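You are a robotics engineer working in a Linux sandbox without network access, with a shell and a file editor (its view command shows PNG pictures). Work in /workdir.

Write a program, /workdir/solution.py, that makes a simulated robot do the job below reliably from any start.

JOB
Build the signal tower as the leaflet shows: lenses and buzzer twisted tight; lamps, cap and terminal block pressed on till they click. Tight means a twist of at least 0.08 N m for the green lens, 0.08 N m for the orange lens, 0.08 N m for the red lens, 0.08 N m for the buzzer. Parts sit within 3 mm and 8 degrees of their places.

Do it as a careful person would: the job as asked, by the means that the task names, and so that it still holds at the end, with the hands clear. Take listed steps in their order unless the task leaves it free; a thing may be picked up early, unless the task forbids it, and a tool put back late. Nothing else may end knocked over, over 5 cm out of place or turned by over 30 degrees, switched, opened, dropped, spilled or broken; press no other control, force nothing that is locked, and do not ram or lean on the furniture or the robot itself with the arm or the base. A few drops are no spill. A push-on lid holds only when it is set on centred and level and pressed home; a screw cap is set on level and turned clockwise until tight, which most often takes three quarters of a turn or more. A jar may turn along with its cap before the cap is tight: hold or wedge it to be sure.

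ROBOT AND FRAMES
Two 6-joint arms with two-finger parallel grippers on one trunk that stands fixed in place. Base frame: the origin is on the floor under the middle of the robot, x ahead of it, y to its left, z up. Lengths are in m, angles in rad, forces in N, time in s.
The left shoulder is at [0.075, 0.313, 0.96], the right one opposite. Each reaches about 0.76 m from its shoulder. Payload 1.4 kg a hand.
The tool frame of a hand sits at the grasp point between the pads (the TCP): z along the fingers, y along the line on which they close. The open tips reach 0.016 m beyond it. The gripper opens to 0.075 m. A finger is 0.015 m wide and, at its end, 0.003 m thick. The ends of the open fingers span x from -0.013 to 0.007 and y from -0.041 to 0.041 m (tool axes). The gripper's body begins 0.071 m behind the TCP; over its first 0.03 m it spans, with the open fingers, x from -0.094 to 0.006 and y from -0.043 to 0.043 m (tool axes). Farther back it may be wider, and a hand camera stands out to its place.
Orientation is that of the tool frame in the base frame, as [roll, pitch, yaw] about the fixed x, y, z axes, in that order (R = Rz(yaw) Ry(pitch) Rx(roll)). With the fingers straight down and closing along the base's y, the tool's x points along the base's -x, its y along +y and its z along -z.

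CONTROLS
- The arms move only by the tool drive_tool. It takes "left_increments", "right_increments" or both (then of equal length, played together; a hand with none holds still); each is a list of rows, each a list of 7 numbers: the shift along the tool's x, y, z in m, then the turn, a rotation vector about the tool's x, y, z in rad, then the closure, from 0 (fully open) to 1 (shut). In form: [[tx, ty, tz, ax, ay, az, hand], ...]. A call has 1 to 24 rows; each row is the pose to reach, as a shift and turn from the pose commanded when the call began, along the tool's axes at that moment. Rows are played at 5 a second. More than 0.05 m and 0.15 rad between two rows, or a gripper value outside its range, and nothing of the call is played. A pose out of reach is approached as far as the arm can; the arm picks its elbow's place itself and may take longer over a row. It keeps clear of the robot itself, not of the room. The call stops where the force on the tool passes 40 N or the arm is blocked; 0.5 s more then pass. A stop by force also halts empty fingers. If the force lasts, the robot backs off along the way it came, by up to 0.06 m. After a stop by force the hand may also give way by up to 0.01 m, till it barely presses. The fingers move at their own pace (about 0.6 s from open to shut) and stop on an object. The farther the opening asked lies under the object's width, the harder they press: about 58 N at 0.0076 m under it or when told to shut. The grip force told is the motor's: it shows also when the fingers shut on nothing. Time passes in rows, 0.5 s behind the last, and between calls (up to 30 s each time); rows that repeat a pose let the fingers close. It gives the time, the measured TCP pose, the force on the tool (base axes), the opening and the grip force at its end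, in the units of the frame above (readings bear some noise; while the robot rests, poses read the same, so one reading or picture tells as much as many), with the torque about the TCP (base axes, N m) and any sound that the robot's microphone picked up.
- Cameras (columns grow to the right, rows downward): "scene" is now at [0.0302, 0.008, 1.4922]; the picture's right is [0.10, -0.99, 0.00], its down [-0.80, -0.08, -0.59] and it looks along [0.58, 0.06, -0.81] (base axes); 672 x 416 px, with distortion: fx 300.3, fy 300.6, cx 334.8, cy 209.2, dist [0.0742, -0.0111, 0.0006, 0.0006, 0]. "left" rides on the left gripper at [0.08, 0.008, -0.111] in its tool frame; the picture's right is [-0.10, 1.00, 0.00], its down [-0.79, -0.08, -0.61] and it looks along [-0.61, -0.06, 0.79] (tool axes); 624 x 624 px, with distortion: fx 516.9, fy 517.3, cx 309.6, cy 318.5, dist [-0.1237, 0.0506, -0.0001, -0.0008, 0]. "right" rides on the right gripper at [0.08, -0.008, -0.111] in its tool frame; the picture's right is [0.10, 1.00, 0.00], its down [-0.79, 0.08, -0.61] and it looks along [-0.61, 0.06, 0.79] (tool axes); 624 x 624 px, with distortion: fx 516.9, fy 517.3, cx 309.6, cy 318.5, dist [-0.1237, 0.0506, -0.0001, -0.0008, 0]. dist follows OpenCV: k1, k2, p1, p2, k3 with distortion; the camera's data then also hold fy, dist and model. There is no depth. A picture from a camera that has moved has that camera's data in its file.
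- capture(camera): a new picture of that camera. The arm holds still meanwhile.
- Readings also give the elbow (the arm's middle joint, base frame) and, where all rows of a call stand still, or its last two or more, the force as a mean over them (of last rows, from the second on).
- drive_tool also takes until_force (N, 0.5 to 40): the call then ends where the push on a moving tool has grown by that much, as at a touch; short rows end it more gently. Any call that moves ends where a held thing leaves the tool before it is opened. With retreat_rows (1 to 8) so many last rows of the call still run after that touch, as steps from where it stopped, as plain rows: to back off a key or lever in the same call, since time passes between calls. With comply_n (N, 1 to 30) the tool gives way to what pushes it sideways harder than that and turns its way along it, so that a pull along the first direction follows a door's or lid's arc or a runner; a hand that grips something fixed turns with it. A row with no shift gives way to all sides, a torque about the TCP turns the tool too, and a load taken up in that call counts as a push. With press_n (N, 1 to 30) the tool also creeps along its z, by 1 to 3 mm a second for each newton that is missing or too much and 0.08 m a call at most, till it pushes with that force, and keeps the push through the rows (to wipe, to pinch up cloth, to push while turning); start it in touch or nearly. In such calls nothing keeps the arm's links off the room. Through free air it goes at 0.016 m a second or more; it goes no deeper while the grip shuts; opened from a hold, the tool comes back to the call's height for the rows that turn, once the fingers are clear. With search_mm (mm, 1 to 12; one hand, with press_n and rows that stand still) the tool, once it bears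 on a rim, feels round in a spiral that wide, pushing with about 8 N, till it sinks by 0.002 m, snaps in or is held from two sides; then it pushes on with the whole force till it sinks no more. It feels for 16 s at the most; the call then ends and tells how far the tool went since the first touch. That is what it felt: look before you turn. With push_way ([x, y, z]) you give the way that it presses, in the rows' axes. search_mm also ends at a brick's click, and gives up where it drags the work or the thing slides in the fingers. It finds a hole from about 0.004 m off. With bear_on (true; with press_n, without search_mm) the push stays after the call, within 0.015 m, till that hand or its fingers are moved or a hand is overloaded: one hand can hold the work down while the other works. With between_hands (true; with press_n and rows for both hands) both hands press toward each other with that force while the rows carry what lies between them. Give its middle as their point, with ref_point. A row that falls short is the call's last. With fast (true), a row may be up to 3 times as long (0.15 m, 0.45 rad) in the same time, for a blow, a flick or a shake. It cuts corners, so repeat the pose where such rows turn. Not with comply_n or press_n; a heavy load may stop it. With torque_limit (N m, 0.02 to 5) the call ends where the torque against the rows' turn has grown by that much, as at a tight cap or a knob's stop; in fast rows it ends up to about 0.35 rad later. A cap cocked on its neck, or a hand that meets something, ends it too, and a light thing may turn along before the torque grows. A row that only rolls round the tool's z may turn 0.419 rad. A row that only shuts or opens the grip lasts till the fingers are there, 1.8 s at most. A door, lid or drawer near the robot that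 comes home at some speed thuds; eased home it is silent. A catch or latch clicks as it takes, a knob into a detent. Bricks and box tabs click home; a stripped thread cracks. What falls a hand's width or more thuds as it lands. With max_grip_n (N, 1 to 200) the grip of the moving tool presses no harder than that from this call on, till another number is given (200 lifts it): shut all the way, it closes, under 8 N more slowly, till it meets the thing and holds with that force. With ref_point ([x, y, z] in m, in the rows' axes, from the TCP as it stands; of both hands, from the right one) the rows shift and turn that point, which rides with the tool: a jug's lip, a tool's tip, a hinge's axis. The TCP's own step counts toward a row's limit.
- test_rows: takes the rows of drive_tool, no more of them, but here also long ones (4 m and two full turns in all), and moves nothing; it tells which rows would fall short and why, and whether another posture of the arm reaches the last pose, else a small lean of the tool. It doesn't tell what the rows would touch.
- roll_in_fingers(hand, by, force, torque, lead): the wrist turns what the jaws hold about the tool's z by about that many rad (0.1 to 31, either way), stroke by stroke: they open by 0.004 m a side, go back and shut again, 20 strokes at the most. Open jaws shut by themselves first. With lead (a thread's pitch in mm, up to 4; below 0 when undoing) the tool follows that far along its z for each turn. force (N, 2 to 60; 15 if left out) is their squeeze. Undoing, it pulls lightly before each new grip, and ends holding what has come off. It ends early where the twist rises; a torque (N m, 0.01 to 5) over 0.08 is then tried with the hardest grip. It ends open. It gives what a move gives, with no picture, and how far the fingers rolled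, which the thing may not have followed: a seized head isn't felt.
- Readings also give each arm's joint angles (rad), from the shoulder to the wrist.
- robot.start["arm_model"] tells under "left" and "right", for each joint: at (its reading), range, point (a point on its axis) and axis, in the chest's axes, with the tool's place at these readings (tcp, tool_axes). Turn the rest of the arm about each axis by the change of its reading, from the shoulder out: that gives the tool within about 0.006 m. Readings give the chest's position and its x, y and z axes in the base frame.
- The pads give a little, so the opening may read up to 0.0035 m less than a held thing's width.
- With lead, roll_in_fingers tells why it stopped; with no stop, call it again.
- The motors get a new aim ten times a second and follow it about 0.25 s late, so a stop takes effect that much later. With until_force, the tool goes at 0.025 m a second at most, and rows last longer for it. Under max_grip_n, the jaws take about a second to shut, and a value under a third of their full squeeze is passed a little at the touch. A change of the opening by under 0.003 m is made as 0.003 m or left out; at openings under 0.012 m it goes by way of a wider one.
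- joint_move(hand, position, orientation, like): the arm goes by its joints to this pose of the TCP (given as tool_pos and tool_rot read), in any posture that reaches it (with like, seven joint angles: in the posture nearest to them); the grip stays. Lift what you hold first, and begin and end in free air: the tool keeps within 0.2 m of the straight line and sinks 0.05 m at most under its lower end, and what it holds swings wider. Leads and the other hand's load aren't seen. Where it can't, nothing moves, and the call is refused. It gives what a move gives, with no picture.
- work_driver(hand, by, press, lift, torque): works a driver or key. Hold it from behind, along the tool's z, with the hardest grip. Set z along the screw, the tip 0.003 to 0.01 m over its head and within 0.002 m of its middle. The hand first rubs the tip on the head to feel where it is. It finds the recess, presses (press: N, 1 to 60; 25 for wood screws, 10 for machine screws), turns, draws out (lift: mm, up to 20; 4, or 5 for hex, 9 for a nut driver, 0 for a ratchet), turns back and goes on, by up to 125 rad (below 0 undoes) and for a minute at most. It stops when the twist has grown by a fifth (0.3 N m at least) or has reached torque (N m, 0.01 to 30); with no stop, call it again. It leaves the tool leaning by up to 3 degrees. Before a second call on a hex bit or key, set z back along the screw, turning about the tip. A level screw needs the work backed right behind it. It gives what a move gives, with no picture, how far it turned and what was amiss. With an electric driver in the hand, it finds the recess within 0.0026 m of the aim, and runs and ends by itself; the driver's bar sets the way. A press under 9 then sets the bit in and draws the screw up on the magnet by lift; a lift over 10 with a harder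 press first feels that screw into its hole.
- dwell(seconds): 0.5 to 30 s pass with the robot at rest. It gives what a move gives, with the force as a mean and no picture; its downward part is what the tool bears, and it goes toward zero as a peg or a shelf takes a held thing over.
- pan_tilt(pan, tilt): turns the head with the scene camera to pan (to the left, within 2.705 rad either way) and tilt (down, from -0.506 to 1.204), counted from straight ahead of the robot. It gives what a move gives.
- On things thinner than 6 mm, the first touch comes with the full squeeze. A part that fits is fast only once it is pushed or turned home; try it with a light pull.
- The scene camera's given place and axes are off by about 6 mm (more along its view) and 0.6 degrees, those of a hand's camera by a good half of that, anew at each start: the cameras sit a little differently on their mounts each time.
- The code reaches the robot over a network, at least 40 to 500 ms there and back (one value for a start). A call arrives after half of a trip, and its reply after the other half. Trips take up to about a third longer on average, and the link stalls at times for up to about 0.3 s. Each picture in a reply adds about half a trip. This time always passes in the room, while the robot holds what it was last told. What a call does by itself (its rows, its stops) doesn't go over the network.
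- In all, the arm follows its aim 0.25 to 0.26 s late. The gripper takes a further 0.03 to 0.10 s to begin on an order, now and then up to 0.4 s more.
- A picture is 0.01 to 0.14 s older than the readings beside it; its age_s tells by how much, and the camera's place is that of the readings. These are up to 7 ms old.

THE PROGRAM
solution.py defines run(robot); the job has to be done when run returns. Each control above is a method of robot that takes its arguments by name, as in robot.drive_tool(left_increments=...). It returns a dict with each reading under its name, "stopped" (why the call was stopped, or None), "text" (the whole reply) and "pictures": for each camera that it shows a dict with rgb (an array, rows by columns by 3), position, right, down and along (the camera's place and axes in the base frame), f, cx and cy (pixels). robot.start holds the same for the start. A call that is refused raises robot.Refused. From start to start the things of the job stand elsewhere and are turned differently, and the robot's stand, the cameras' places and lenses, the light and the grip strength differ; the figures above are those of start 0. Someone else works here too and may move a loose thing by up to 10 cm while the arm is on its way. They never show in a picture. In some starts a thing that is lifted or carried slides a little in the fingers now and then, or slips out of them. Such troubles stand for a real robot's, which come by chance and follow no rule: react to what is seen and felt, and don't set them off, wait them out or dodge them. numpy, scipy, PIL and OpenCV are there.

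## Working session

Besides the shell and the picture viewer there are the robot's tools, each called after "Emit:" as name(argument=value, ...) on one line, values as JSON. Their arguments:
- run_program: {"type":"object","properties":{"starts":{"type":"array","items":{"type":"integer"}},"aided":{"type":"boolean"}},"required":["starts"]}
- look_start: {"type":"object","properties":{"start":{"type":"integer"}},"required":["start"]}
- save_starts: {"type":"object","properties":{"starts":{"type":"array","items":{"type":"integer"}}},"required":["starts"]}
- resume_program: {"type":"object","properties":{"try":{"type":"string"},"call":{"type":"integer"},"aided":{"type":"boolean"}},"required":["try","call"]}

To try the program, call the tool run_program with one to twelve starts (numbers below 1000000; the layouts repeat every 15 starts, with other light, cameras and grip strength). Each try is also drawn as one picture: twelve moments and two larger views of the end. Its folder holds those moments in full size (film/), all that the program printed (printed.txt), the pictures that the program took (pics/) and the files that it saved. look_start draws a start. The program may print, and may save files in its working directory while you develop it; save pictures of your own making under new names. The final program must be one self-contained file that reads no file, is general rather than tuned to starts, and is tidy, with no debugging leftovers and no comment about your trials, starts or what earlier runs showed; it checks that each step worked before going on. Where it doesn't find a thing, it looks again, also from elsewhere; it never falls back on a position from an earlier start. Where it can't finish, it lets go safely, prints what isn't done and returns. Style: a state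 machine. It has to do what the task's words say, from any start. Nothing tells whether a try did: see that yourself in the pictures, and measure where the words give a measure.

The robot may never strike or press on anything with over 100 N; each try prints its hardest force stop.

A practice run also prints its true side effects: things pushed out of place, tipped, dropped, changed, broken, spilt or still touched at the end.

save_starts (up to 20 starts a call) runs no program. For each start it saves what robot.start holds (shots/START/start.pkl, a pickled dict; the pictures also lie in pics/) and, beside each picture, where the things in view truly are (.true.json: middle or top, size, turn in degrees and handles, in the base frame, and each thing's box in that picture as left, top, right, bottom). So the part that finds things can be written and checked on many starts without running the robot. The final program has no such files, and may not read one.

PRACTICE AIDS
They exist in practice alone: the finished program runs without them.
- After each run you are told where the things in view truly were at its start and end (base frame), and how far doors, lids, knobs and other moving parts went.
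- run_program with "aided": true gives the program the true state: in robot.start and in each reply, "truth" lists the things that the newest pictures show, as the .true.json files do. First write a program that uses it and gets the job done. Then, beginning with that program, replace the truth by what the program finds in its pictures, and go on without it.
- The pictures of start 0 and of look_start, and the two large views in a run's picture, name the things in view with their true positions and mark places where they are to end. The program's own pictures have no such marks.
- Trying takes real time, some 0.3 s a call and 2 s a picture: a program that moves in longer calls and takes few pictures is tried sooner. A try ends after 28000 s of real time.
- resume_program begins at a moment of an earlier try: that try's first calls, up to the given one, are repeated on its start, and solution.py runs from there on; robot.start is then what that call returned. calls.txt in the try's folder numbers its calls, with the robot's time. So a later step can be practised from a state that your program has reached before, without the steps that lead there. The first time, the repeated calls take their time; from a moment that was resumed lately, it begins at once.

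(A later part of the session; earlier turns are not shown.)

```bash
cd /workdir && cat src/c_survey.py src/d_chain.py; cat mk.py devrun.py exp6.py lg.sh ed.py; ls; ls runs 2>/dev/null | tail -30
```

```text
# ---------------------------------------------------------------- the parts, and the survey from the head

BOARD_TOP = 0.76
FLOORS = np.array([BOARD_TOP, 0.7515, 0.74])      # the boards, the foot's plate, the bench


@dataclass(frozen=True, eq=False)
class Kind:
    name: str
    shape: Shape
    top: float         # height of its top where it waits
    spots: tuple       # circles inside it, as (tint, radius, depth) in millimetres
    width: float       # across the fingers
    height: float
    round: bool = True

    @property
    def colour(self):
        """The tint that tells it from its background close up, if one does."""
        return {"line": "black", "pale": None, "plain": None}.get(self.spots[0][0], self.spots[0][0])

    def level_near(self, top, doubt):
        """The likeliest height at which its top has come to rest."""
        if abs(top - self.top) < 0.0045 + doubt:
            return self.top
        return min(FLOORS + self.height, key=lambda level: abs(level - top))


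COLOURS = ("green", "orange", "red")
FOOT = Kind("foot", POST, 0.791, (("pale", 10, 0), ("dark", 24, 30)), 0.056, 0.039)
SOCKET = Kind("header", HEADER, 0.7625, (("green", 5, 2), ("green", 7, 8)), 0.036, 0.011, False)
TERMINAL = Kind("terminal block", BLOCK, 0.778, (("green", 5, 2), ("green", 6, 14)), 0.034, 0.026, False)
JOINT = Kind("joint ring", RING, 0.772, (("line", 26, 2),), 0.056, 0.005)
SOUNDER = Kind("buzzer", BUZZER, 0.792, (("plain", 18, 0), ("grey", 20, 30)), 0.056, 0.032)
LID = Kind("cap", CAP, 0.774, (("pale", 10, 0), ("pale", 22, 2)), 0.056, 0.014)
LAMPS = {c: Kind(c + " lamp", LAMP, 0.797, ((c, 9, 2), (c, 9, 32)), 0.026, 0.037) for c in COLOURS}
LENSES = {c: Kind(c + " lens", LENS, 0.803, ((c, 20, 2), (c, 24, 38)), 0.056, 0.043) for c in COLOURS}


class Survey:
    """Finds the parts in a picture from the head, by their colours and then their outlines."""
    ZOOM = 3
    STEP = 0.005
    GRID = np.stack(np.meshgrid(np.arange(0.24, 0.77, STEP), np.arange(-0.56, 0.72, STEP), [0.0],
                                indexing="ij"), -1)[:, :, 0]

    def __init__(self, picture, misses):
        self.misses = misses      # (name, position) where a closer look didn't find the thing
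        rgb = cv2.resize(np.asarray(picture["rgb"]), None, fx=self.ZOOM, fy=self.ZOOM, interpolation=cv2.INTER_CUBIC)
        self.view = View({**picture, "rgb": rgb})
        self.view.focal *= self.ZOOM
        self.view.centre = (self.view.centre + 0.5) * self.ZOOM - 0.5
        table = self.view.sample(self.view.project(self.GRID[15:-15, 40:-40] + UP * 0.75)).reshape(-1, 3)
        strength = np.ptp(table, axis=1) / (table.max(1) + 1)
        colours = self.view.image / np.median(table[strength <= np.median(strength)], axis=0)
        self.tints = {name: values.astype(np.float32) for name, values in tints(colours).items()}
        light = colours[..., 0]
        around = cv2.morphologyEx(light, cv2.MORPH_CLOSE, np.ones((6 * self.ZOOM + 1,) * 2, np.uint8))
        self.tints["line"] = ramp(light / (around + 0.02), 0.9, 0.5)

    def share(self, tint, radius, height):
        """For each grid point: how much of a level circle round it shows the tint."""
        layer = self.view.sample(self.view.project(self.GRID + UP * height), self.tints[tint])
        circle = ramp(np.abs(np.hypot(*np.mgrid[-11:12, -11:12]) - radius / self.STEP), 1.0, 0.0)
        return cv2.filter2D(layer, -1, circle / circle.sum())

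    def spot(self, kind, allowed, on_board=True):
        """Likely places of the kind among the allowed grid points, as (merit, pose), best first."""
        likeness = allowed * np.prod([self.share(tint, radius * MM, kind.top - depth * MM)
                                      for tint, radius, depth in kind.spots], axis=0).clip(0) ** (1 / len(kind.spots))
        if on_board:
            likeness *= 0.4 + 0.6 * ramp(self.share("wood", 0.045, BOARD_TOP), 0.05, 0.3)
        left, found = likeness.copy(), []
        while left.max() > 0.12 and len(found) < 60:
            point = self.GRID.reshape(-1, 3)[left.argmax()]
            left[self.distance_to(point) < 0.02] = 0
            score, place = 0.4, pose(point + UP * kind.top)
            if kind.width > 0.05:
                _, place = max(sweep(self.view, kind.shape, place, 4, np.zeros(5), [4, 0, 0, 0, 0]),
                               key=lambda item: item[0], default=(0.0, place))
                score = refine(self.view, kind.shape, place, place, [0.004] * 3 + [0.01] * 3, (4, 2, 1.5)).merit
                ray = place[:3, 3] - self.view.eye
                place[:3, 3] = self.view.eye + ray * (kind.top - self.view.eye[2]) / ray[2]
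            found.append((score * likeness.flat[self.distance_to(place[:3, 3]).argmin()], place))
        chosen = []
        for merit, place in sorted(found, key=lambda item: -item[0] * self.credit(kind, item[1])):
            if merit > 0.03 and all(np.linalg.norm((place - other)[:2, 3]) > 0.035 for _, other in chosen):
                chosen.append((merit, place))
        return chosen

    def credit(self, kind, place):
        return 0.25 ** sum(name == kind.name and np.linalg.norm(position[:2] - place[:2, 3]) < 0.03
                           for name, position in self.misses)

    def rule_out(self, shape, place):
        """Wipes a thing that is accounted for from the picture."""
        points = shape.edges(carry(inverse(place), self.view.eye), 3 * MM)[0]
        hull = cv2.convexHull(self.view.project(carry(place, points)).astype(np.int32))
        for values in self.tints.values():
            cv2.fillPoly(values, [hull], 0)
            cv2.polylines(values, [hull], True, 0, 3 * self.ZOOM)

    def distance_to(self, point):
        return np.linalg.norm(self.GRID[..., :2] - point[:2], axis=-1)

# ---------------------------------------------------------------- the arms

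class Chain:
    """The six joints of one arm, as the robot's own model gives them."""
    MIDDLE = np.array([0.0, 0.7, 1.5, 0.2, 1.57, 0.0])

    def __init__(self, start, side):
        model = start["arm_model"][side]
        chest = pose(start["chest position"], np.transpose(start["chest axes"]))
        self.joints = joints = [i for i, (low, high) in enumerate(model["range"]) if high > low]
        self.rest = np.array(model["at"])[joints]
        self.low, self.high = np.array(model["range"])[joints].T
        self.points = carry(chest, np.array(model["point"])[joints])
        self.axes = unit(np.array(model["axis"])[joints] @ chest[:3, :3].T)
        self.tool = chest @ pose(model["tcp"], Rotation.from_matrix(np.transpose(model["tool_axes"])).as_matrix())

    def frames(self, angles):
        """The tool's pose, and how fast each joint shifts and turns it."""
        moved, points, axes = np.eye(4), [], []
        for point, axis, angle in zip(self.points, self.axes, angles - self.rest):
            points.append(carry(moved, point))
            axes.append(moved[:3, :3] @ axis)
            swing = turn(axis * angle)
            moved = moved @ pose(point - swing @ point, swing)
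        tool = moved @ self.tool
        return tool, np.hstack([np.cross(axes, tool[:3, 3] - points), axes]).T

    def place(self, angles):
        return self.frames(angles)[0]

    def solve(self, goal, near=None):
        """The joint angles for a pose, or None where it is out of reach."""
        angles = self.MIDDLE if near is None else near
        for _ in range(25):
            tool, rates = self.frames(angles)
            miss = difference(goal, tool)
            if np.abs(miss).max() < 1e-6:
                return angles
            step = rates.T @ np.linalg.solve(rates @ rates.T + 1e-6 * np.eye(6), miss)
            angles = np.clip(angles + step * min(1.0, 0.5 / np.abs(step).max()), self.low, self.high)
        return None

    def bearing(self, point):
        """The heading from the arm's base to a point."""
        return float(np.arctan2(*(point[:2] - self.points[0, :2])[::-1]))
import sys,glob
# mk.py file... : solution.py = src + given dev files
open('solution.py','w').write('\n'.join(open(f).read() for f in sorted(glob.glob('src/*.py'))+sys.argv[1:]))


# ================= dev only
import pickle, time, traceback, os
LOGF=open('dev.txt','w'); FITS=[]; CNT=dict(pic=0,call=0); B=None
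def fmt(x):
    if isinstance(x,np.ndarray) and x.shape==(6,): return '[%.1f %.1f %.1f|%.1f %.1f %.1f]'%(*(x[:3]*1e3),*np.degrees(x[3:]))
    if isinstance(x,np.ndarray): return '['+' '.join('%.1f'%v for v in x.ravel()*1e3)+']'
    if isinstance(x,float): return '%.3g'%x
    return str(x)
def note(*a): print(*map(fmt,a),file=LOGF,flush=True)
def keep(view,shape,guess,f,args,who,t):
    FITS.append(dict(n=len(FITS),pic=CNT['pic'],who=who,cam=view.place,side=CNT.get('side'),shape=vars(shape),covers=[(vars(s),p.copy()) for s,p in view.covers],guess=guess.copy(),place=f.place,args=args,support=f.support,score=f.score,step=B.done))
    note('  fit',len(FITS)-1,who,difference(f.place,guess),'sup %.2f sc %.2f n %d %.1fs'%(f.support,f.score,f.count,time.process_time()-t)); return f
_locate=locate
def locate(view,shape,guess,shift,tilt,spin=0.0,**k):
    t=time.process_time(); return keep(view,shape,guess,_locate(view,shape,guess,shift,tilt,spin,**k),(shift,tilt,spin),traceback.extract_stack(limit=2)[0].name,t)
_refine=refine
def refine(view,shape,place,guess,*a,**k):
    t=time.process_time(); f=_refine(view,shape,place,guess,*a,**k); who=traceback.extract_stack(limit=2)[0].name
    return keep(view,shape,guess,f,None,who,t) if who in('check',) else f
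SKIP=('stops so far','left_','right_','chest','head','time','left joints','right joints')
class Wrap:
    def __init__(s,r): s.r=r; s.start=r.start; s.Refused=r.Refused; s.last=None
    def __getattr__(s,name):
        def call(**k):
            CNT['call']+=1; r=getattr(s.r,name)(**k)
            if name=='capture':
                CNT['pic']+=1; CNT['side']=k['camera']; s.truth=r.get('truth')
                if k['camera']=='scene': note('  scene pic',CNT['pic'])
            else:
                s.last=r; extra=[l[:90] for l in r['text'].split('\n') if not l.startswith(SKIP)]
                if extra: note('  !!',CNT['call'],name,extra,*([] if not B.plan else ['tool',B.arm.tool[:3,3],'w',r[B.arm.side+'_grip_width']]))
            return r
        return call
def wrap_state(name):
    f=getattr(Builder,name)
    def g(self):
        note('##',name,self.done,self.step.kind.name,'call',CNT['call'],'foot',self.foot[:2,3])
        try: r=f(self)
        except Exception as e: note('  XX',name,self.done,self.step.kind.name,repr(e)[:130]); raise
        if name in('choose','approach') and self.plan: note('  plan',self.arm.side,self.plan.pitch,self.plan.take,self.plan.put,'part',self.part[:3,3],yaw_of(self.part))
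        if name in('take','line_up','seat','press','back_off') and self.held is not None: state(self,name)
        return r
    setattr(Builder,name,g)
_settle=Arm.settle
def settle(self,goal,*a,**k):
    c=CNT['call']; _settle(self,goal,*a,**k); note('  settle',CNT['call']-c,difference(self.tool,goal),'trim',self.trim)
Arm.settle=settle
_learn=Arm.learn
def learn(self,place,height,*a):
    e=self.errors[:16].copy(); r=_learn(self,place,height,*a)
    if (e==self.errors[:16]).all(): note('  REJECT',self.side,'dz',(place[2,3]-height)*1e3,'tilt',np.degrees(tilt_between(place[:3,2],UP)))
    return r
Arm.learn=learn
JL=[]
_rows=Arm.play_rows
def play_rows(self,commands,**k):
    a0=self.aim.copy(); m0=self.motors.copy()
    try: _rows(self,commands,**k)
    finally:
        st=[f.name for f in traceback.extract_stack()]
        JL.append(dict(side=self.side,call=CNT['call'],a0=a0,m0=m0,cmd=np.array(commands),m1=self.motors.copy(),st=st[-8:-1],F=B.robot.last[self.side+'_wrist_force'],w=self.opening,g=self.squeeze,step=B.done,held=B.held is not None))
Arm.play_rows=play_rows
_push=Arm.push
def push(self,goal,force):
    r=_push(self,goal,force); state(B,'push %d %s'%(force,r)); return r
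Arm.push=push
_relax=Arm.relax
def relax(self):
    if traceback.extract_stack(limit=2)[0].name=='twist': state(B,'stroke')
    _relax(self)
Arm.relax=relax
def state(b,tag):
    a=b.arm; r=b.robot.last; s=a.side
    d=difference(a.tool@b.held,b.tool_for(0)@b.held)
    note('   ',tag,d,'F',r[s+'_wrist_force'],'Tz',r[s+'_ft_torque'][2],'w',r[s+'_grip_width'],r[s+'_grip_force'])
def run(robot):
    global B
    for n in STATES:
        if hasattr(Builder,n): wrap_state(n)
    b=B=Builder(Wrap(robot))
    try: PREP(b); b.run()
    finally:
        for a in b.arms: note(a.side,'off',np.degrees(a.errors[:6]).round(1).tolist(),'gain',(a.errors[6:12]*100).round(1).tolist(),'play',a.errors[12])
        note('END done',b.done); pickle.dump(FITS,open('fits.pkl','wb')); pickle.dump((JL,{a.side:vars(a.chain) for a in b.arms}),open('joints.pkl','wb'))
STATES='start survey calibrate choose approach take bring line_up seat press back_off put_back tamp regrip twist release check recover give_up draw_back'.split()
def PREP(b): pass

_slide=Arm.slide
def slide(self,goal,floor):
    c=CNT['call']; r=_slide(self,goal,floor); h=turn(UP*B.plan.put); d=difference(self.tool@B.held,B.tool_for(0)@B.held)
    note('    slide',r,CNT['call']-c,h.T@d[:3]); return r
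Arm.slide=slide

def PREP(b):
    choose=b.choose; st={}
    def first_choose():
        if st: return choose()
        st['o']=b.stand; b.stand=b.foot[:3,3]+[0.07,0.0,0]
        try: return b.draw_back()
        finally: b.stand=st['o']
    b.choose=first_choose
_move=Arm.move
def move(self,*g,**k):
    _move(self,*g,**k)
    if traceback.extract_stack(limit=2)[0].name=='draw_back': note('   drag',difference(self.tool,g[-1]),B.robot.last[self.side+'_wrist_force'],self.opening)
Arm.move=move
#!/bin/bash
# lg.sh run [extra exclude]
grep -v "\['stops so far: [0-9]*'\]" runs/$1*/dev.txt | grep -v "^  settle\|^  plan${2:+\\|$2}" | cut -c1-170
def sub(f,a,b):
    f='/workdir/src/'+f if '/' not in f else f
    s=open(f).read(); assert s.count(a)==1,(f,s.count(a),a); open(f,'w').write(s.replace(a,b))
def between(f,a,b,new):
    f='/workdir/src/'+f if '/' not in f else f
    s=open(f).read(); i=s.index(a); j=s.index(b,i+1) if b else len(s); open(f,'w').write(s[:i]+new+s[j:])
cal.py
crop.py
dev.txt
devlib.py
devrun.py
dv.py
ed.py
exp.py
exp2.py
exp3.py
exp4.py
exp5.py
exp6.py
fv.py
kin.py
lg.sh
lm.py
m1.py
m2.py
meas.py
mk.py
mont.py
pics
runs
shots
solution.py
src
start0
t1.py
t10.py
t11.py
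t12.py
t13.py
t14.py
t15.py
t16.py
t17.py
t18.py
t19.py
t2.py
t20.py
t21.py
t22.py
t23.py
t24.py
t25.py
t26.py
t27.py
t28.py
t29.py
t3.py
t30.py
t31.py
t32.py
t33.py
t34.py
t35.py
t36.py
t37.py
t38.py
t39.py
t4.py
t40.py
t5.py
t6.py
t7.py
t8.py
t9.py
tmp
vis.py
021_start30
021_start36
021_start4
021_start41
021_start45
021_start56
022_start0
022_start11
022_start30
022_start4
022_start41
022_start56
023_start46
023_start47
023_start48
023_start49
023_start50
023_start51
023_start52
023_start53
023_start54
023_start55
023_start57
023_start58
024_start45
024_start58
025_start60
025_start62
025_start63
025_start71
```

```bash
cd /workdir && cp -r src tmp/src_v5 && python3 mk.py && ./lg.sh 025_start62 | head -70; ls runs/025_start62; cat runs/025_start62/printed.txt | head
```

```text
## start 0 terminal block call 0 foot [0.0 0.0]
## survey 0 terminal block call 4 foot [0.0 0.0]
  scene pic 1
## calibrate 0 terminal block call 6 foot [519.5 44.5]
  fit 0 find_fingers [-6.5 3.4 4.7|-0.4 -0.1 0.1] sup 0.93 sc 0.78 n 248 0.7s
  fit 1 see_tower [-11.3 -9.0 5.0|-3.4 -1.2 0.0] sup 0.93 sc 0.64 n 355 1.2s
  fit 2 see_tower [0.1 -0.7 1.7|-0.1 -0.8 -0.0] sup 0.91 sc 0.63 n 411 1.3s
  fit 3 see_tower [-1.8 -0.3 -1.2|0.2 0.7 -0.0] sup 0.88 sc 0.65 n 394 1.3s
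  fit 4 see_tower [0.0 -0.3 0.5|-0.1 -0.1 0.0] sup 0.94 sc 0.65 n 413 0.7s
## calibrate 0 terminal block call 18 foot [515.2 43.1]
  fit 5 find_fingers [2.1 -2.8 0.7|-0.0 -0.3 -0.1] sup 0.91 sc 0.75 n 228 0.4s
  fit 6 see_tower [-9.5 5.0 2.4|0.9 -1.1 0.0] sup 0.93 sc 0.69 n 328 1.3s
  fit 7 see_tower [1.5 0.9 0.9|0.6 -0.2 -0.0] sup 0.89 sc 0.67 n 394 1.2s
  fit 8 see_tower [-0.5 -0.8 0.3|-0.7 0.4 -0.0] sup 0.93 sc 0.64 n 392 1.2s
  fit 9 see_tower [0.6 -0.0 0.1|-0.1 0.1 0.0] sup 0.91 sc 0.66 n 403 0.6s
## draw_back 0 terminal block call 30 foot [515.1 43.1]
  fit 10 see_tower [0.1 1.6 0.0|-0.0 0.0 -0.0] sup 0.92 sc 0.66 n 366 1.2s
  fit 11 see_tower [0.0 -0.6 -0.0|-0.1 -0.2 -0.0] sup 0.94 sc 0.64 n 409 0.6s
   drag [-56.0 -1.8 -2.8|3.5 10.9 -0.9] [-11.1, -0.7, 1.1] 0.0564
   drag [0.1 -0.7 2.3|-0.2 -0.5 0.1] [-3.9, 2.2, 0.3] 0.075
## recover 0 terminal block call 47 foot [515.0 43.9]
## survey 0 terminal block call 49 foot [515.0 43.9]
  scene pic 14
## choose 0 terminal block call 51 foot [530.0 40.4]
## approach 0 terminal block call 51 foot [530.0 40.4]
  fit 12 see_part [-10.2 0.1 -1.4|-1.5 -0.3 -75.1] sup 1.00 sc 0.71 n 120 3.5s
  fit 13 see_part [-0.5 0.2 0.5|-0.5 0.6 0.9] sup 0.99 sc 0.71 n 120 0.5s
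## take 0 terminal block call 56 foot [530.0 40.4]
  fit 14 see_part [-0.1 -0.1 -0.2|-0.3 -0.0 0.1] sup 0.99 sc 0.58 n 129 0.4s
    take [-73.6 -271.5 19.5|0.0 0.4 26.8] F [0.4, -0.6, -1.6] Tz 0.02 w 0.033 59.2
## bring 0 terminal block call 62 foot [530.0 40.4]
  fit 15 see_held [-0.1 0.4 0.6|-0.1 0.8 -0.1] sup 0.86 sc 0.56 n 165 0.4s
  fit 16 see_held [-0.1 0.4 0.6|-0.2 0.9 -0.2] sup 0.86 sc 0.56 n 165 0.4s
  fit 17 see_tower [-5.8 -1.6 -1.1|0.0 -0.1 0.0] sup 0.91 sc 0.65 n 345 1.1s
## line_up 0 terminal block call 69 foot [528.1 40.1]
  fit 18 see_held [-0.5 0.2 0.4|-0.0 0.4 -0.1] sup 0.89 sc 0.49 n 168 0.4s
  fit 19 see_held [-0.5 0.2 0.4|-0.0 0.5 -0.1] sup 0.89 sc 0.49 n 168 0.5s
  fit 20 see_tower [-0.4 -0.5 -0.0|0.5 -0.2 0.0] sup 0.93 sc 0.72 n 200 0.5s
  fit 21 see_held [0.0 -0.0 -0.0|0.2 0.0 0.1] sup 0.90 sc 0.49 n 168 0.4s
  fit 22 see_held [0.0 -0.0 -0.0|0.2 0.0 0.1] sup 0.91 sc 0.49 n 162 0.4s
  fit 23 see_tower [-0.0 0.6 -0.2|0.4 -0.3 0.0] sup 0.92 sc 0.73 n 206 0.4s
  fit 24 see_held [0.0 -0.0 -0.0|0.1 -0.1 0.0] sup 0.93 sc 0.50 n 168 0.4s
  fit 25 see_held [0.0 -0.0 -0.0|0.1 -0.1 0.1] sup 0.93 sc 0.50 n 168 0.5s
  fit 26 see_tower [0.3 0.4 -0.3|0.4 -0.2 0.0] sup 0.94 sc 0.73 n 202 0.4s
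    line_up [-0.2 -0.5 9.9|0.2 0.2 -0.3] F [2.1, 1.3, -0.9] Tz 0.01 w 0.033 59.4
## seat 0 terminal block call 80 foot [527.4 40.1]
    seat [-0.7 -0.0 1.4|-0.0 0.3 0.0] F [0.6, 0.1, 1.3] Tz 0.02 w 0.033 59.1
## press 0 terminal block call 82 foot [527.4 40.1]
  !! 83 drive_tool ['heard: snap'] tool [481.0 -4.4 787.0] w 0.0329
    push 19 True [-0.3 0.3 0.6|0.0 0.1 0.0] F [-0.4, -0.7, -0.4] Tz -0.05 w 0.0329 58.4
    press [-0.3 0.3 0.6|0.0 0.1 0.0] F [-0.4, -0.7, -0.4] Tz -0.05 w 0.0329 58.4
## release 0 terminal block call 83 foot [527.4 40.1]
## check 0 terminal block call 86 foot [527.4 40.1]
  fit 27 check [1.1 -0.2 1.4|0.2 1.3 -0.5] sup 0.85 sc 0.50 n 130 0.5s
## choose 1 joint ring call 87 foot [527.4 40.1]
## approach 1 joint ring call 87 foot [527.4 40.1]
  fit 28 see_part [-4.6 1.5 0.2|-0.6 0.6 0.0] sup 0.82 sc 0.60 n 331 0.7s
  fit 29 approach [-0.4 -0.2 -0.1|-0.4 -0.9 -75.1] sup 0.78 sc 0.51 n 181 1.6s
  fit 30 see_part [-0.8 -0.2 0.4|-0.4 0.5 -0.0] sup 0.83 sc 0.59 n 365 0.4s
## take 1 joint ring call 92 foot [527.4 40.1]
  fit 31 see_part [-0.6 0.4 -0.7|-0.4 0.5 -0.0] sup 0.84 sc 0.57 n 408 0.5s
    take [-59.1 -208.9 9.1|-0.1 0.3 -21.0] F [5.1, 1.6, -1.5] Tz 0.02 w 0.0552 14.1
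## bring 1 joint ring call 100 foot [527.4 40.1]
  fit 32 see_held [0.3 1.2 0.0|-0.3 0.1 -0.0] sup 0.86 sc 0.72 n 413 0.4s
  fit 33 see_held [0.4 1.3 -0.0|-0.3 0.1 -0.0] sup 0.86 sc 0.72 n 413 0.6s
  fit 34 see_tower [-1.4 -1.2 0.0|0.6 -0.6 -0.0] sup 0.89 sc 0.59 n 368 1.2s
## line_up 1 joint ring call 104 foot [526.0 38.9]
  fit 35 see_held [-0.2 -0.1 0.1|-0.1 0.1 0.0] sup 0.84 sc 0.63 n 410 0.4s
  fit 36 see_held [-0.3 -0.1 0.2|-0.1 0.1 0.0] sup 0.84 sc 0.63 n 410 0.6s
  fit 37 see_tower [0.6 0.9 -0.2|-0.3 0.8 0.0] sup 0.81 sc 0.61 n 365 0.6s
calls.txt
dev.txt
film
film.png
fits.pkl
joints.pkl
pics
printed.txt
solution.py
The tower is built.
```

View /workdir/start0/pics/000_scene.png

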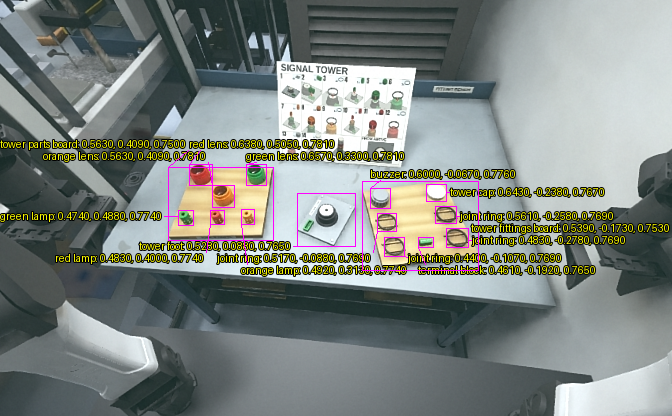

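```bash
cd /workdir && grep -H "XX" runs/*/dev.txt | grep -v "^runs/00[0-9]" | cut -c1-170 | tail -60; cat t39.py
```

```text
runs/021_start4/dev.txt:  XX approach 0 terminal block Setback("it isn't where it was")
runs/021_start4/dev.txt:  XX approach 0 terminal block Setback("it isn't where it was")
runs/021_start4/dev.txt:  XX approach 0 terminal block Setback("it isn't where it was")
runs/021_start4/dev.txt:  XX approach 0 terminal block Setback("it isn't where it was")
runs/021_start4/dev.txt:  XX approach 0 terminal block Setback("it isn't where it was")
runs/021_start4/dev.txt:  XX approach 0 terminal block Setback("it isn't where it was")
runs/021_start4/dev.txt:  XX approach 0 terminal block Setback("it isn't where it was")
runs/021_start4/dev.txt:  XX approach 0 terminal block Setback("it isn't where it was")
runs/021_start41/dev.txt:  XX approach 0 terminal block Setback("it isn't where it was")
runs/021_start41/dev.txt:  XX approach 0 terminal block Setback("it isn't where it was")
runs/021_start41/dev.txt:  XX approach 0 terminal block Setback("it isn't where it was")
runs/021_start41/dev.txt:  XX approach 0 terminal block Setback("it isn't where it was")
runs/021_start41/dev.txt:  XX approach 0 terminal block Setback("it isn't where it was")
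runs/021_start41/dev.txt:  XX approach 0 terminal block Setback("it isn't where it was")
runs/021_start41/dev.txt:  XX approach 0 terminal block Setback("it isn't where it was")
runs/021_start41/dev.txt:  XX approach 0 terminal block Setback("it isn't where it was")
runs/021_start45/dev.txt:  XX calibrate 0 terminal block Setback("the tower isn't where it was")
runs/021_start45/dev.txt:  XX approach 0 terminal block Setback("it isn't where it was")
runs/021_start45/dev.txt:  XX approach 0 terminal block Setback("it isn't where it was")
runs/021_start45/dev.txt:  XX approach 0 terminal block Setback("it isn't where it was")
runs/021_start45/dev.txt:  XX approach 0 terminal block Setback("it isn't where it was")
runs/021_start45/dev.txt:  XX approach 0 terminal block Setback("it isn't where it was")
runs/021_start45/dev.txt:  XX approach 0 terminal block Setback("it isn't where it was")
runs/021_start45/dev.txt:  XX approach 0 terminal block Setback("it isn't where it was")
runs/021_start56/dev.txt:  XX approach 0 terminal block Setback("it isn't where it was")
runs/021_start56/dev.txt:  XX approach 0 terminal block Setback("it isn't where it was")
runs/021_start56/dev.txt:  XX approach 0 terminal block Setback("it isn't where it was")
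runs/021_start56/dev.txt:  XX approach 0 terminal block Setback("it isn't where it was")
runs/021_start56/dev.txt:  XX approach 0 terminal block Setback("it isn't where it was")
runs/021_start56/dev.txt:  XX approach 0 terminal block Setback("it isn't where it was")
runs/021_start56/dev.txt:  XX approach 0 terminal block Setback("it isn't where it was")
runs/021_start56/dev.txt:  XX take 0 terminal block Setback("it isn't where it was")
runs/023_start50/dev.txt:  XX take 11 buzzer Setback("it isn't where it was")
runs/023_start55/dev.txt:  XX bring 11 buzzer Setback('the left arm stopped: stopped in row 10 (left hand): the held thing left the tool; the commanded pose is now the me
runs/023_start58/dev.txt:  XX approach 0 terminal block Setback("it isn't where it was")
runs/023_start58/dev.txt:  XX approach 0 terminal block Setback("it isn't where it was")
runs/023_start58/dev.txt:  XX approach 0 terminal block Setback("it isn't where it was")
runs/023_start58/dev.txt:  XX approach 0 terminal block Setback('a pose is out of reach')
runs/023_start58/dev.txt:  XX approach 0 terminal block Setback('a pose is out of reach')
runs/023_start58/dev.txt:  XX approach 0 terminal block Setback("it isn't where it was")
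runs/023_start58/dev.txt:  XX approach 0 terminal block Setback('a pose is out of reach')
runs/023_start58/dev.txt:  XX approach 0 terminal block Setback('a pose is out of reach')
runs/025_start60/dev.txt:  XX draw_back 0 terminal block Setback('a pose is out of reach')
runs/025_start60/dev.txt:  XX recover 0 terminal block Setback('the left arm stopped: stopped in row 6 (left hand): the held thing left the tool; the commanded pose is no
runs/025_start63/dev.txt:  XX draw_back 0 terminal block Setback('a pose is out of reach')
runs/025_start63/dev.txt:  XX approach 0 terminal block Setback("it isn't where it was")
runs/025_start63/dev.txt:  XX approach 0 terminal block OutOfReach('no arm reaches both it and its place')
runs/025_start63/dev.txt:  XX draw_back 0 terminal block Setback('a pose is out of reach')
runs/025_start63/dev.txt:  XX choose 0 terminal block OutOfReach('no arm reaches both it and its place')
runs/025_start63/dev.txt:  XX draw_back 0 terminal block Setback("the tower isn't where it was")
runs/025_start63/dev.txt:  XX choose 0 terminal block OutOfReach('no arm reaches both it and its place')
runs/025_start63/dev.txt:  XX draw_back 0 terminal block Setback("the tower isn't where it was")
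runs/025_start71/dev.txt:  XX draw_back 0 terminal block Setback('a pose is out of reach')
runs/025_start71/dev.txt:  XX survey 0 terminal block Setback("the foot isn't to be seen")
runs/025_start71/dev.txt:  XX approach 0 terminal block Setback("it isn't where it was")
runs/025_start71/dev.txt:  XX line_up 0 terminal block Setback("the tower isn't where it was")
runs/025_start71/dev.txt:  XX line_up 0 terminal block Setback("the tower isn't where it was")
runs/025_start71/dev.txt:  XX line_up 0 terminal block Setback("the tower isn't where it was")
runs/025_start71/dev.txt:  XX line_up 0 terminal block Setback("the tower isn't where it was")
runs/025_start71/dev.txt:  XX bring 0 terminal block Setback("the tower isn't where it was")
from t15 import *
b=builder(0); arm=b.arms[0]; p0=arm.chain.points[0]; print(p0, b.arms[1].chain.points[0])
b.waiting={}
for i in (0,1,2,3,5,6,7,8,9,10,11,12):
    b.done=i; s=b.step; out=[]
    for pitch in (0.35,0.55,0.7,0.85):
        lo,hi=0.4,0.85
        for _ in range(8):
            r=(lo+hi)/2; tool=s.grasp(upright([p0[0]+r,p0[1],s.top]),0,pitch)
            if arm.reaches_over(tool,s.clears+0.015,0.006): lo=r
            else: hi=r
        t=s.grasp(upright([p0[0]+0.4,p0[1],s.kind.top]),0,pitch)
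        out.append('%.2f:%.3f%s'%(pitch,lo,'' if hand_is_clear(t,0.07,[],0.001) else '!'))
    print(i,s.kind.name,*out)
for st in range(15):
    b=builder(st); f=b.foot[:3,3]; h=carry(b.foot,HEADER_AT)
    print(st,f[:2].round(3),[round(float(np.linalg.norm((f-a.chain.points[0])[:2])),3) for a in b.arms],[round(float(np.linalg.norm((h-a.chain.points[0])[:2])),3) for a in b.arms], 'left->cap %.3f'%np.linalg.norm((b.waiting[LID][0][:3,3]-b.arms[0].chain.points[0])[:2]))
```

```bash
cd /workdir && python3 - <<'E'
import re,glob,numpy as np
# jumps of the foot estimate in logs
for f in sorted(glob.glob('runs/*/dev.txt')):
    prev=None; n=0; last=None
    for l in open(f):
        m=re.match(r'## (\w+) (\d+) .* call (\d+) foot \[(\S+) (\S+)\]',l)
        if m:
            p=np.array([float(m[4]),float(m[5])]); n+=1
            if prev is not None and prev.any() and np.linalg.norm(p-prev)>25: print(f,last,'->',m[1],m[2],prev,p-prev)
            prev=p; last=m[1]
print(len(glob.glob('runs/*/dev.txt')))
E
grep -H "XX" runs/*/dev.txt | grep -v "^runs/02[15]" | grep -v "023_start58" | cut -c1-140 | head -50; python3 t39.py
```

```text
runs/016_start5/dev.txt survey -> calibrate 0 [505.7 198.1] [75.1 -2.3]
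runs/019_start30/dev.txt survey -> bring 0 [534.6  90.5] [ -22.5 -106.6]
runs/019_start30/dev.txt survey -> bring 0 [512.1 -16.1] [110.1 -47. ]
runs/019_start30/dev.txt survey -> bring 0 [622.2 -63.1] [-100.4   39.6]
runs/019_start30/dev.txt survey -> bring 0 [521.8 -23.5] [ 95.3 -30.2]
runs/019_start30/dev.txt survey -> bring 0 [617.1 -53.7] [-103.2   33.8]
runs/019_start30/dev.txt survey -> bring 0 [513.9 -19.9] [116.4 -44. ]
runs/019_start30/dev.txt survey -> bring 0 [630.3 -63.9] [-112.7   53.1]
runs/019_start41/dev.txt survey -> bring 0 [579.3  73.5] [-83.9  -9.8]
runs/019_start41/dev.txt survey -> bring 0 [495.4  63.7] [ -41.7 -131.3]
runs/019_start41/dev.txt survey -> bring 0 [453.7 -67.6] [100.1 -60.4]
runs/019_start41/dev.txt survey -> bring 0 [ 553.8 -128. ] [-28.3 -17.4]
runs/019_start41/dev.txt survey -> bring 0 [ 525.5 -145.4] [  40.9 -137.8]
runs/021_start45/dev.txt survey -> calibrate 0 [532.9  91.6] [82.1 18.4]
runs/025_start60/dev.txt survey -> choose 0 [536.7  83. ] [-27.1  12.9]
runs/025_start63/dev.txt survey -> choose 0 [555.5   8.1] [-18.1 148.1]
runs/025_start63/dev.txt survey -> choose 0 [537.4 156.2] [ 12.9 -56. ]
runs/025_start63/dev.txt survey -> choose 0 [541.4 102.5] [-25.2 116.8]
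runs/025_start71/dev.txt survey -> choose 0 [574.4  82.1] [  6.6 128.6]
runs/025_start71/dev.txt survey -> choose 0 [581.  210.7] [-71.1 128. ]
runs/025_start71/dev.txt survey -> bring 0 [495.1 332.6] [29.  17.1]
runs/025_start71/dev.txt bring -> line_up 0 [524.1 349.7] [-28.7 -17. ]
runs/025_start71/dev.txt survey -> bring 0 [495.4 332.7] [20.8 22.2]
runs/025_start71/dev.txt bring -> line_up 0 [516.2 354.9] [-21.6 -22.1]
runs/025_start71/dev.txt survey -> bring 0 [494.6 332.8] [27.2 18.3]
runs/025_start71/dev.txt bring -> line_up 0 [521.8 351.1] [-26.8 -18.6]
runs/025_start71/dev.txt survey -> bring 0 [495.  332.5] [39.5 21.3]
76
runs/014_start0/dev.txt:  XX bring 0 terminal block Setback("it doesn't show in the fingers")
runs/014_start0/dev.txt:  XX press 0 terminal block Setback('the left arm stopped: stopped in row 13 (left hand): the arm was blocked; the c
runs/014_start0/dev.txt:  XX check 0 terminal block Setback("it isn't fast")
runs/014_start1/dev.txt:  XX calibrate 0 terminal block Setback("the tower isn't where it was")
runs/014_start1/dev.txt:  XX calibrate 0 terminal block Setback("the tower isn't where it was")
runs/014_start1/dev.txt:  XX line_up 4 joint ring Setback('a pose is out of reach')
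runs/014_start1/dev.txt:  XX bring 4 joint ring Setback('a pose is out of reach')
runs/014_start1/dev.txt:  XX bring 4 joint ring Setback('a pose is out of reach')
runs/014_start1/dev.txt:  XX bring 4 joint ring Setback('a pose is out of reach')
runs/014_start1/dev.txt:  XX bring 4 joint ring Setback('a pose is out of reach')
runs/014_start1/dev.txt:  XX bring 4 joint ring Setback('a pose is out of reach')
runs/014_start1/dev.txt:  XX bring 4 joint ring Setback('a pose is out of reach')
runs/014_start1/dev.txt:  XX bring 4 joint ring Setback('a pose is out of reach')
runs/014_start3/dev.txt:  XX choose 0 terminal block Setback('no arm reaches both it and its place')
runs/014_start3/dev.txt:  XX choose 0 terminal block Setback('no arm reaches both it and its place')
runs/014_start3/dev.txt:  XX choose 0 terminal block Setback('no arm reaches both it and its place')
runs/014_start3/dev.txt:  XX choose 0 terminal block Setback('no arm reaches both it and its place')
runs/014_start3/dev.txt:  XX choose 0 terminal block Setback('no arm reaches both it and its place')
runs/014_start3/dev.txt:  XX choose 0 terminal block Setback('no arm reaches both it and its place')
runs/014_start3/dev.txt:  XX choose 0 terminal block Setback('no arm reaches both it and its place')
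runs/014_start3/dev.txt:  XX choose 0 terminal block Setback('no arm reaches both it and its place')
runs/014_start4/dev.txt:  XX approach 0 terminal block Setback('no arm reaches both it and its place')
runs/014_start4/dev.txt:  XX approach 0 terminal block Setback('no arm reaches both it and its place')
runs/014_start4/dev.txt:  XX approach 0 terminal block Setback('no arm reaches both it and its place')
runs/014_start4/dev.txt:  XX approach 0 terminal block Setback('no arm reaches both it and its place')
runs/014_start4/dev.txt:  XX approach 0 terminal block Setback('no arm reaches both it and its place')
runs/014_start4/dev.txt:  XX approach 0 terminal block Setback('no arm reaches both it and its place')
runs/014_start4/dev.txt:  XX approach 0 terminal block Setback('no arm reaches both it and its place')
runs/014_start4/dev.txt:  XX approach 0 terminal block Setback('no arm reaches both it and its place')
runs/015_start0/dev.txt:  XX bring 5 orange lamp Setback("it doesn't show in the fingers")
runs/015_start0/dev.txt:  XX bring 5 orange lamp Setback("it doesn't show in the fingers")
runs/015_start0/dev.txt:  XX bring 5 orange lamp Setback("it doesn't show in the fingers")
runs/015_start0/dev.txt:  XX line_up 5 orange lamp Setback("it doesn't show in the fingers")
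runs/015_start0/dev.txt:  XX bring 5 orange lamp Setback("it doesn't show in the fingers")
runs/015_start0/dev.txt:  XX bring 5 orange lamp Setback("it doesn't show in the fingers")
runs/015_start0/dev.txt:  XX bring 5 orange lamp Setback("it doesn't show in the fingers")
runs/015_start0/dev.txt:  XX bring 5 orange lamp Setback("it doesn't show in the fingers")
runs/015_start1/dev.txt:  XX take 1 joint ring Setback("the fingers didn't shut on it")
runs/015_start1/dev.txt:  XX approach 3 green lens Setback("it isn't where it was")
runs/015_start1/dev.txt:  XX bring 5 orange lamp Setback("it doesn't show in the fingers")
runs/015_start1/dev.txt:  XX bring 5 orange lamp Setback("it doesn't show in the fingers")
runs/015_start1/dev.txt:  XX bring 5 orange lamp Setback("it doesn't show in the fingers")
runs/015_start1/dev.txt:  XX bring 5 orange lamp Setback("it doesn't show in the fingers")
runs/015_start1/dev.txt:  XX bring 5 orange lamp Setback("it doesn't show in the fingers")
runs/015_start1/dev.txt:  XX bring 5 orange lamp Setback("it doesn't show in the fingers")
runs/015_start1/dev.txt:  XX bring 5 orange lamp Setback("it doesn't show in the fingers")
runs/015_start1/dev.txt:  XX bring 5 orange lamp Setback("it doesn't show in the fingers")
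runs/015_start3/dev.txt:  XX take 3 green lens Setback("the fingers didn't shut on it")
runs/015_start3/dev.txt:  XX bring 5 orange lamp Setback("it doesn't show in the fingers")
runs/015_start3/dev.txt:  XX bring 5 orange lamp Setback("it doesn't show in the fingers")
[0.06 0.3  0.92] [ 0.06 -0.3   0.92]
0 terminal block 0.35:0.553 0.55:0.606 0.70:0.644 0.85:0.681
1 joint ring 0.35:0.558 0.55:0.611 0.70:0.650 0.85:0.685
2 green lamp 0.35:0.551 0.55:0.606 0.70:0.644 0.85:0.679
3 green lens 0.35:0.544 0.55:0.599 0.70:0.637 0.85:0.676
5 orange lamp 0.35:0.541 0.55:0.595 0.70:0.636 0.85:0.674
6 orange lens 0.35:0.530 0.55:0.586 0.70:0.627 0.85:0.667
7 joint ring 0.35:0.537 0.55:0.593 0.70:0.634 0.85:0.672
8 red lamp 0.35:0.527 0.55:0.583 0.70:0.625 0.85:0.664
9 red lens 0.35:0.514 0.55:0.571 0.70:0.614 0.85:0.655
10 joint ring 0.35:0.523 0.55:0.579 0.70:0.621 0.85:0.662
11 buzzer 0.35:0.516 0.55:0.572 0.70:0.614 0.85:0.657
12 cap 0.35:0.504 0.55:0.562 0.70:0.606 0.85:0.648
0 [0.53 0.09] [0.514, 0.608] [0.461, 0.616] left->cap 0.793
1 [0.53 0.09] [0.512, 0.609] [0.521, 0.556] left->cap 0.794
2 [0.51 0.04] [0.515, 0.563] [0.499, 0.5] left->cap 0.811Traceback (most recent call last):
  File "/workdir/t39.py", line 17, in <module>
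    print(st,f[:2].round(3),[round(float(np.linalg.norm((f-a.chain.points[0])[:2])),3) for a in b.arms],[round(float(np.linalg.norm((h-a.chain.points[0])[:2])),3) for a in b.arms], 'left->cap %.3f'%np.linalg.norm((b.waiting[LID][0][:3,3]-b.arms[0].chain.points[0])[:2]))
                                                                                                                                                                                                                      ~~~~~~~~~^^^^^
KeyError: Kind(name='cap', shape=Shape(profiles=[array([[ 0.  ,  0.  ,  0.  ],
       [ 0.03,  0.  ,  0.2 ],
       [ 0.03, -0.  ,  0.2 ],
       [ 0.03, -0.01,  0.  ],
       [ 0.  , -0.01,  0.  ]])], lines=[], tubes=[(np.float64(0.0), np.float64(0.026000000000000002), np.float64(-0.0022), np.float64(0.0)), (np.float64(0.0), np.float64(0.028), np.float64(-0.014), np.float64(-0.0021000000000000003))], blocks=[]), top=0.774, spots=(('pale', 10, 0), ('pale', 22, 2)), width=0.056, height=0.014, round=True)
```

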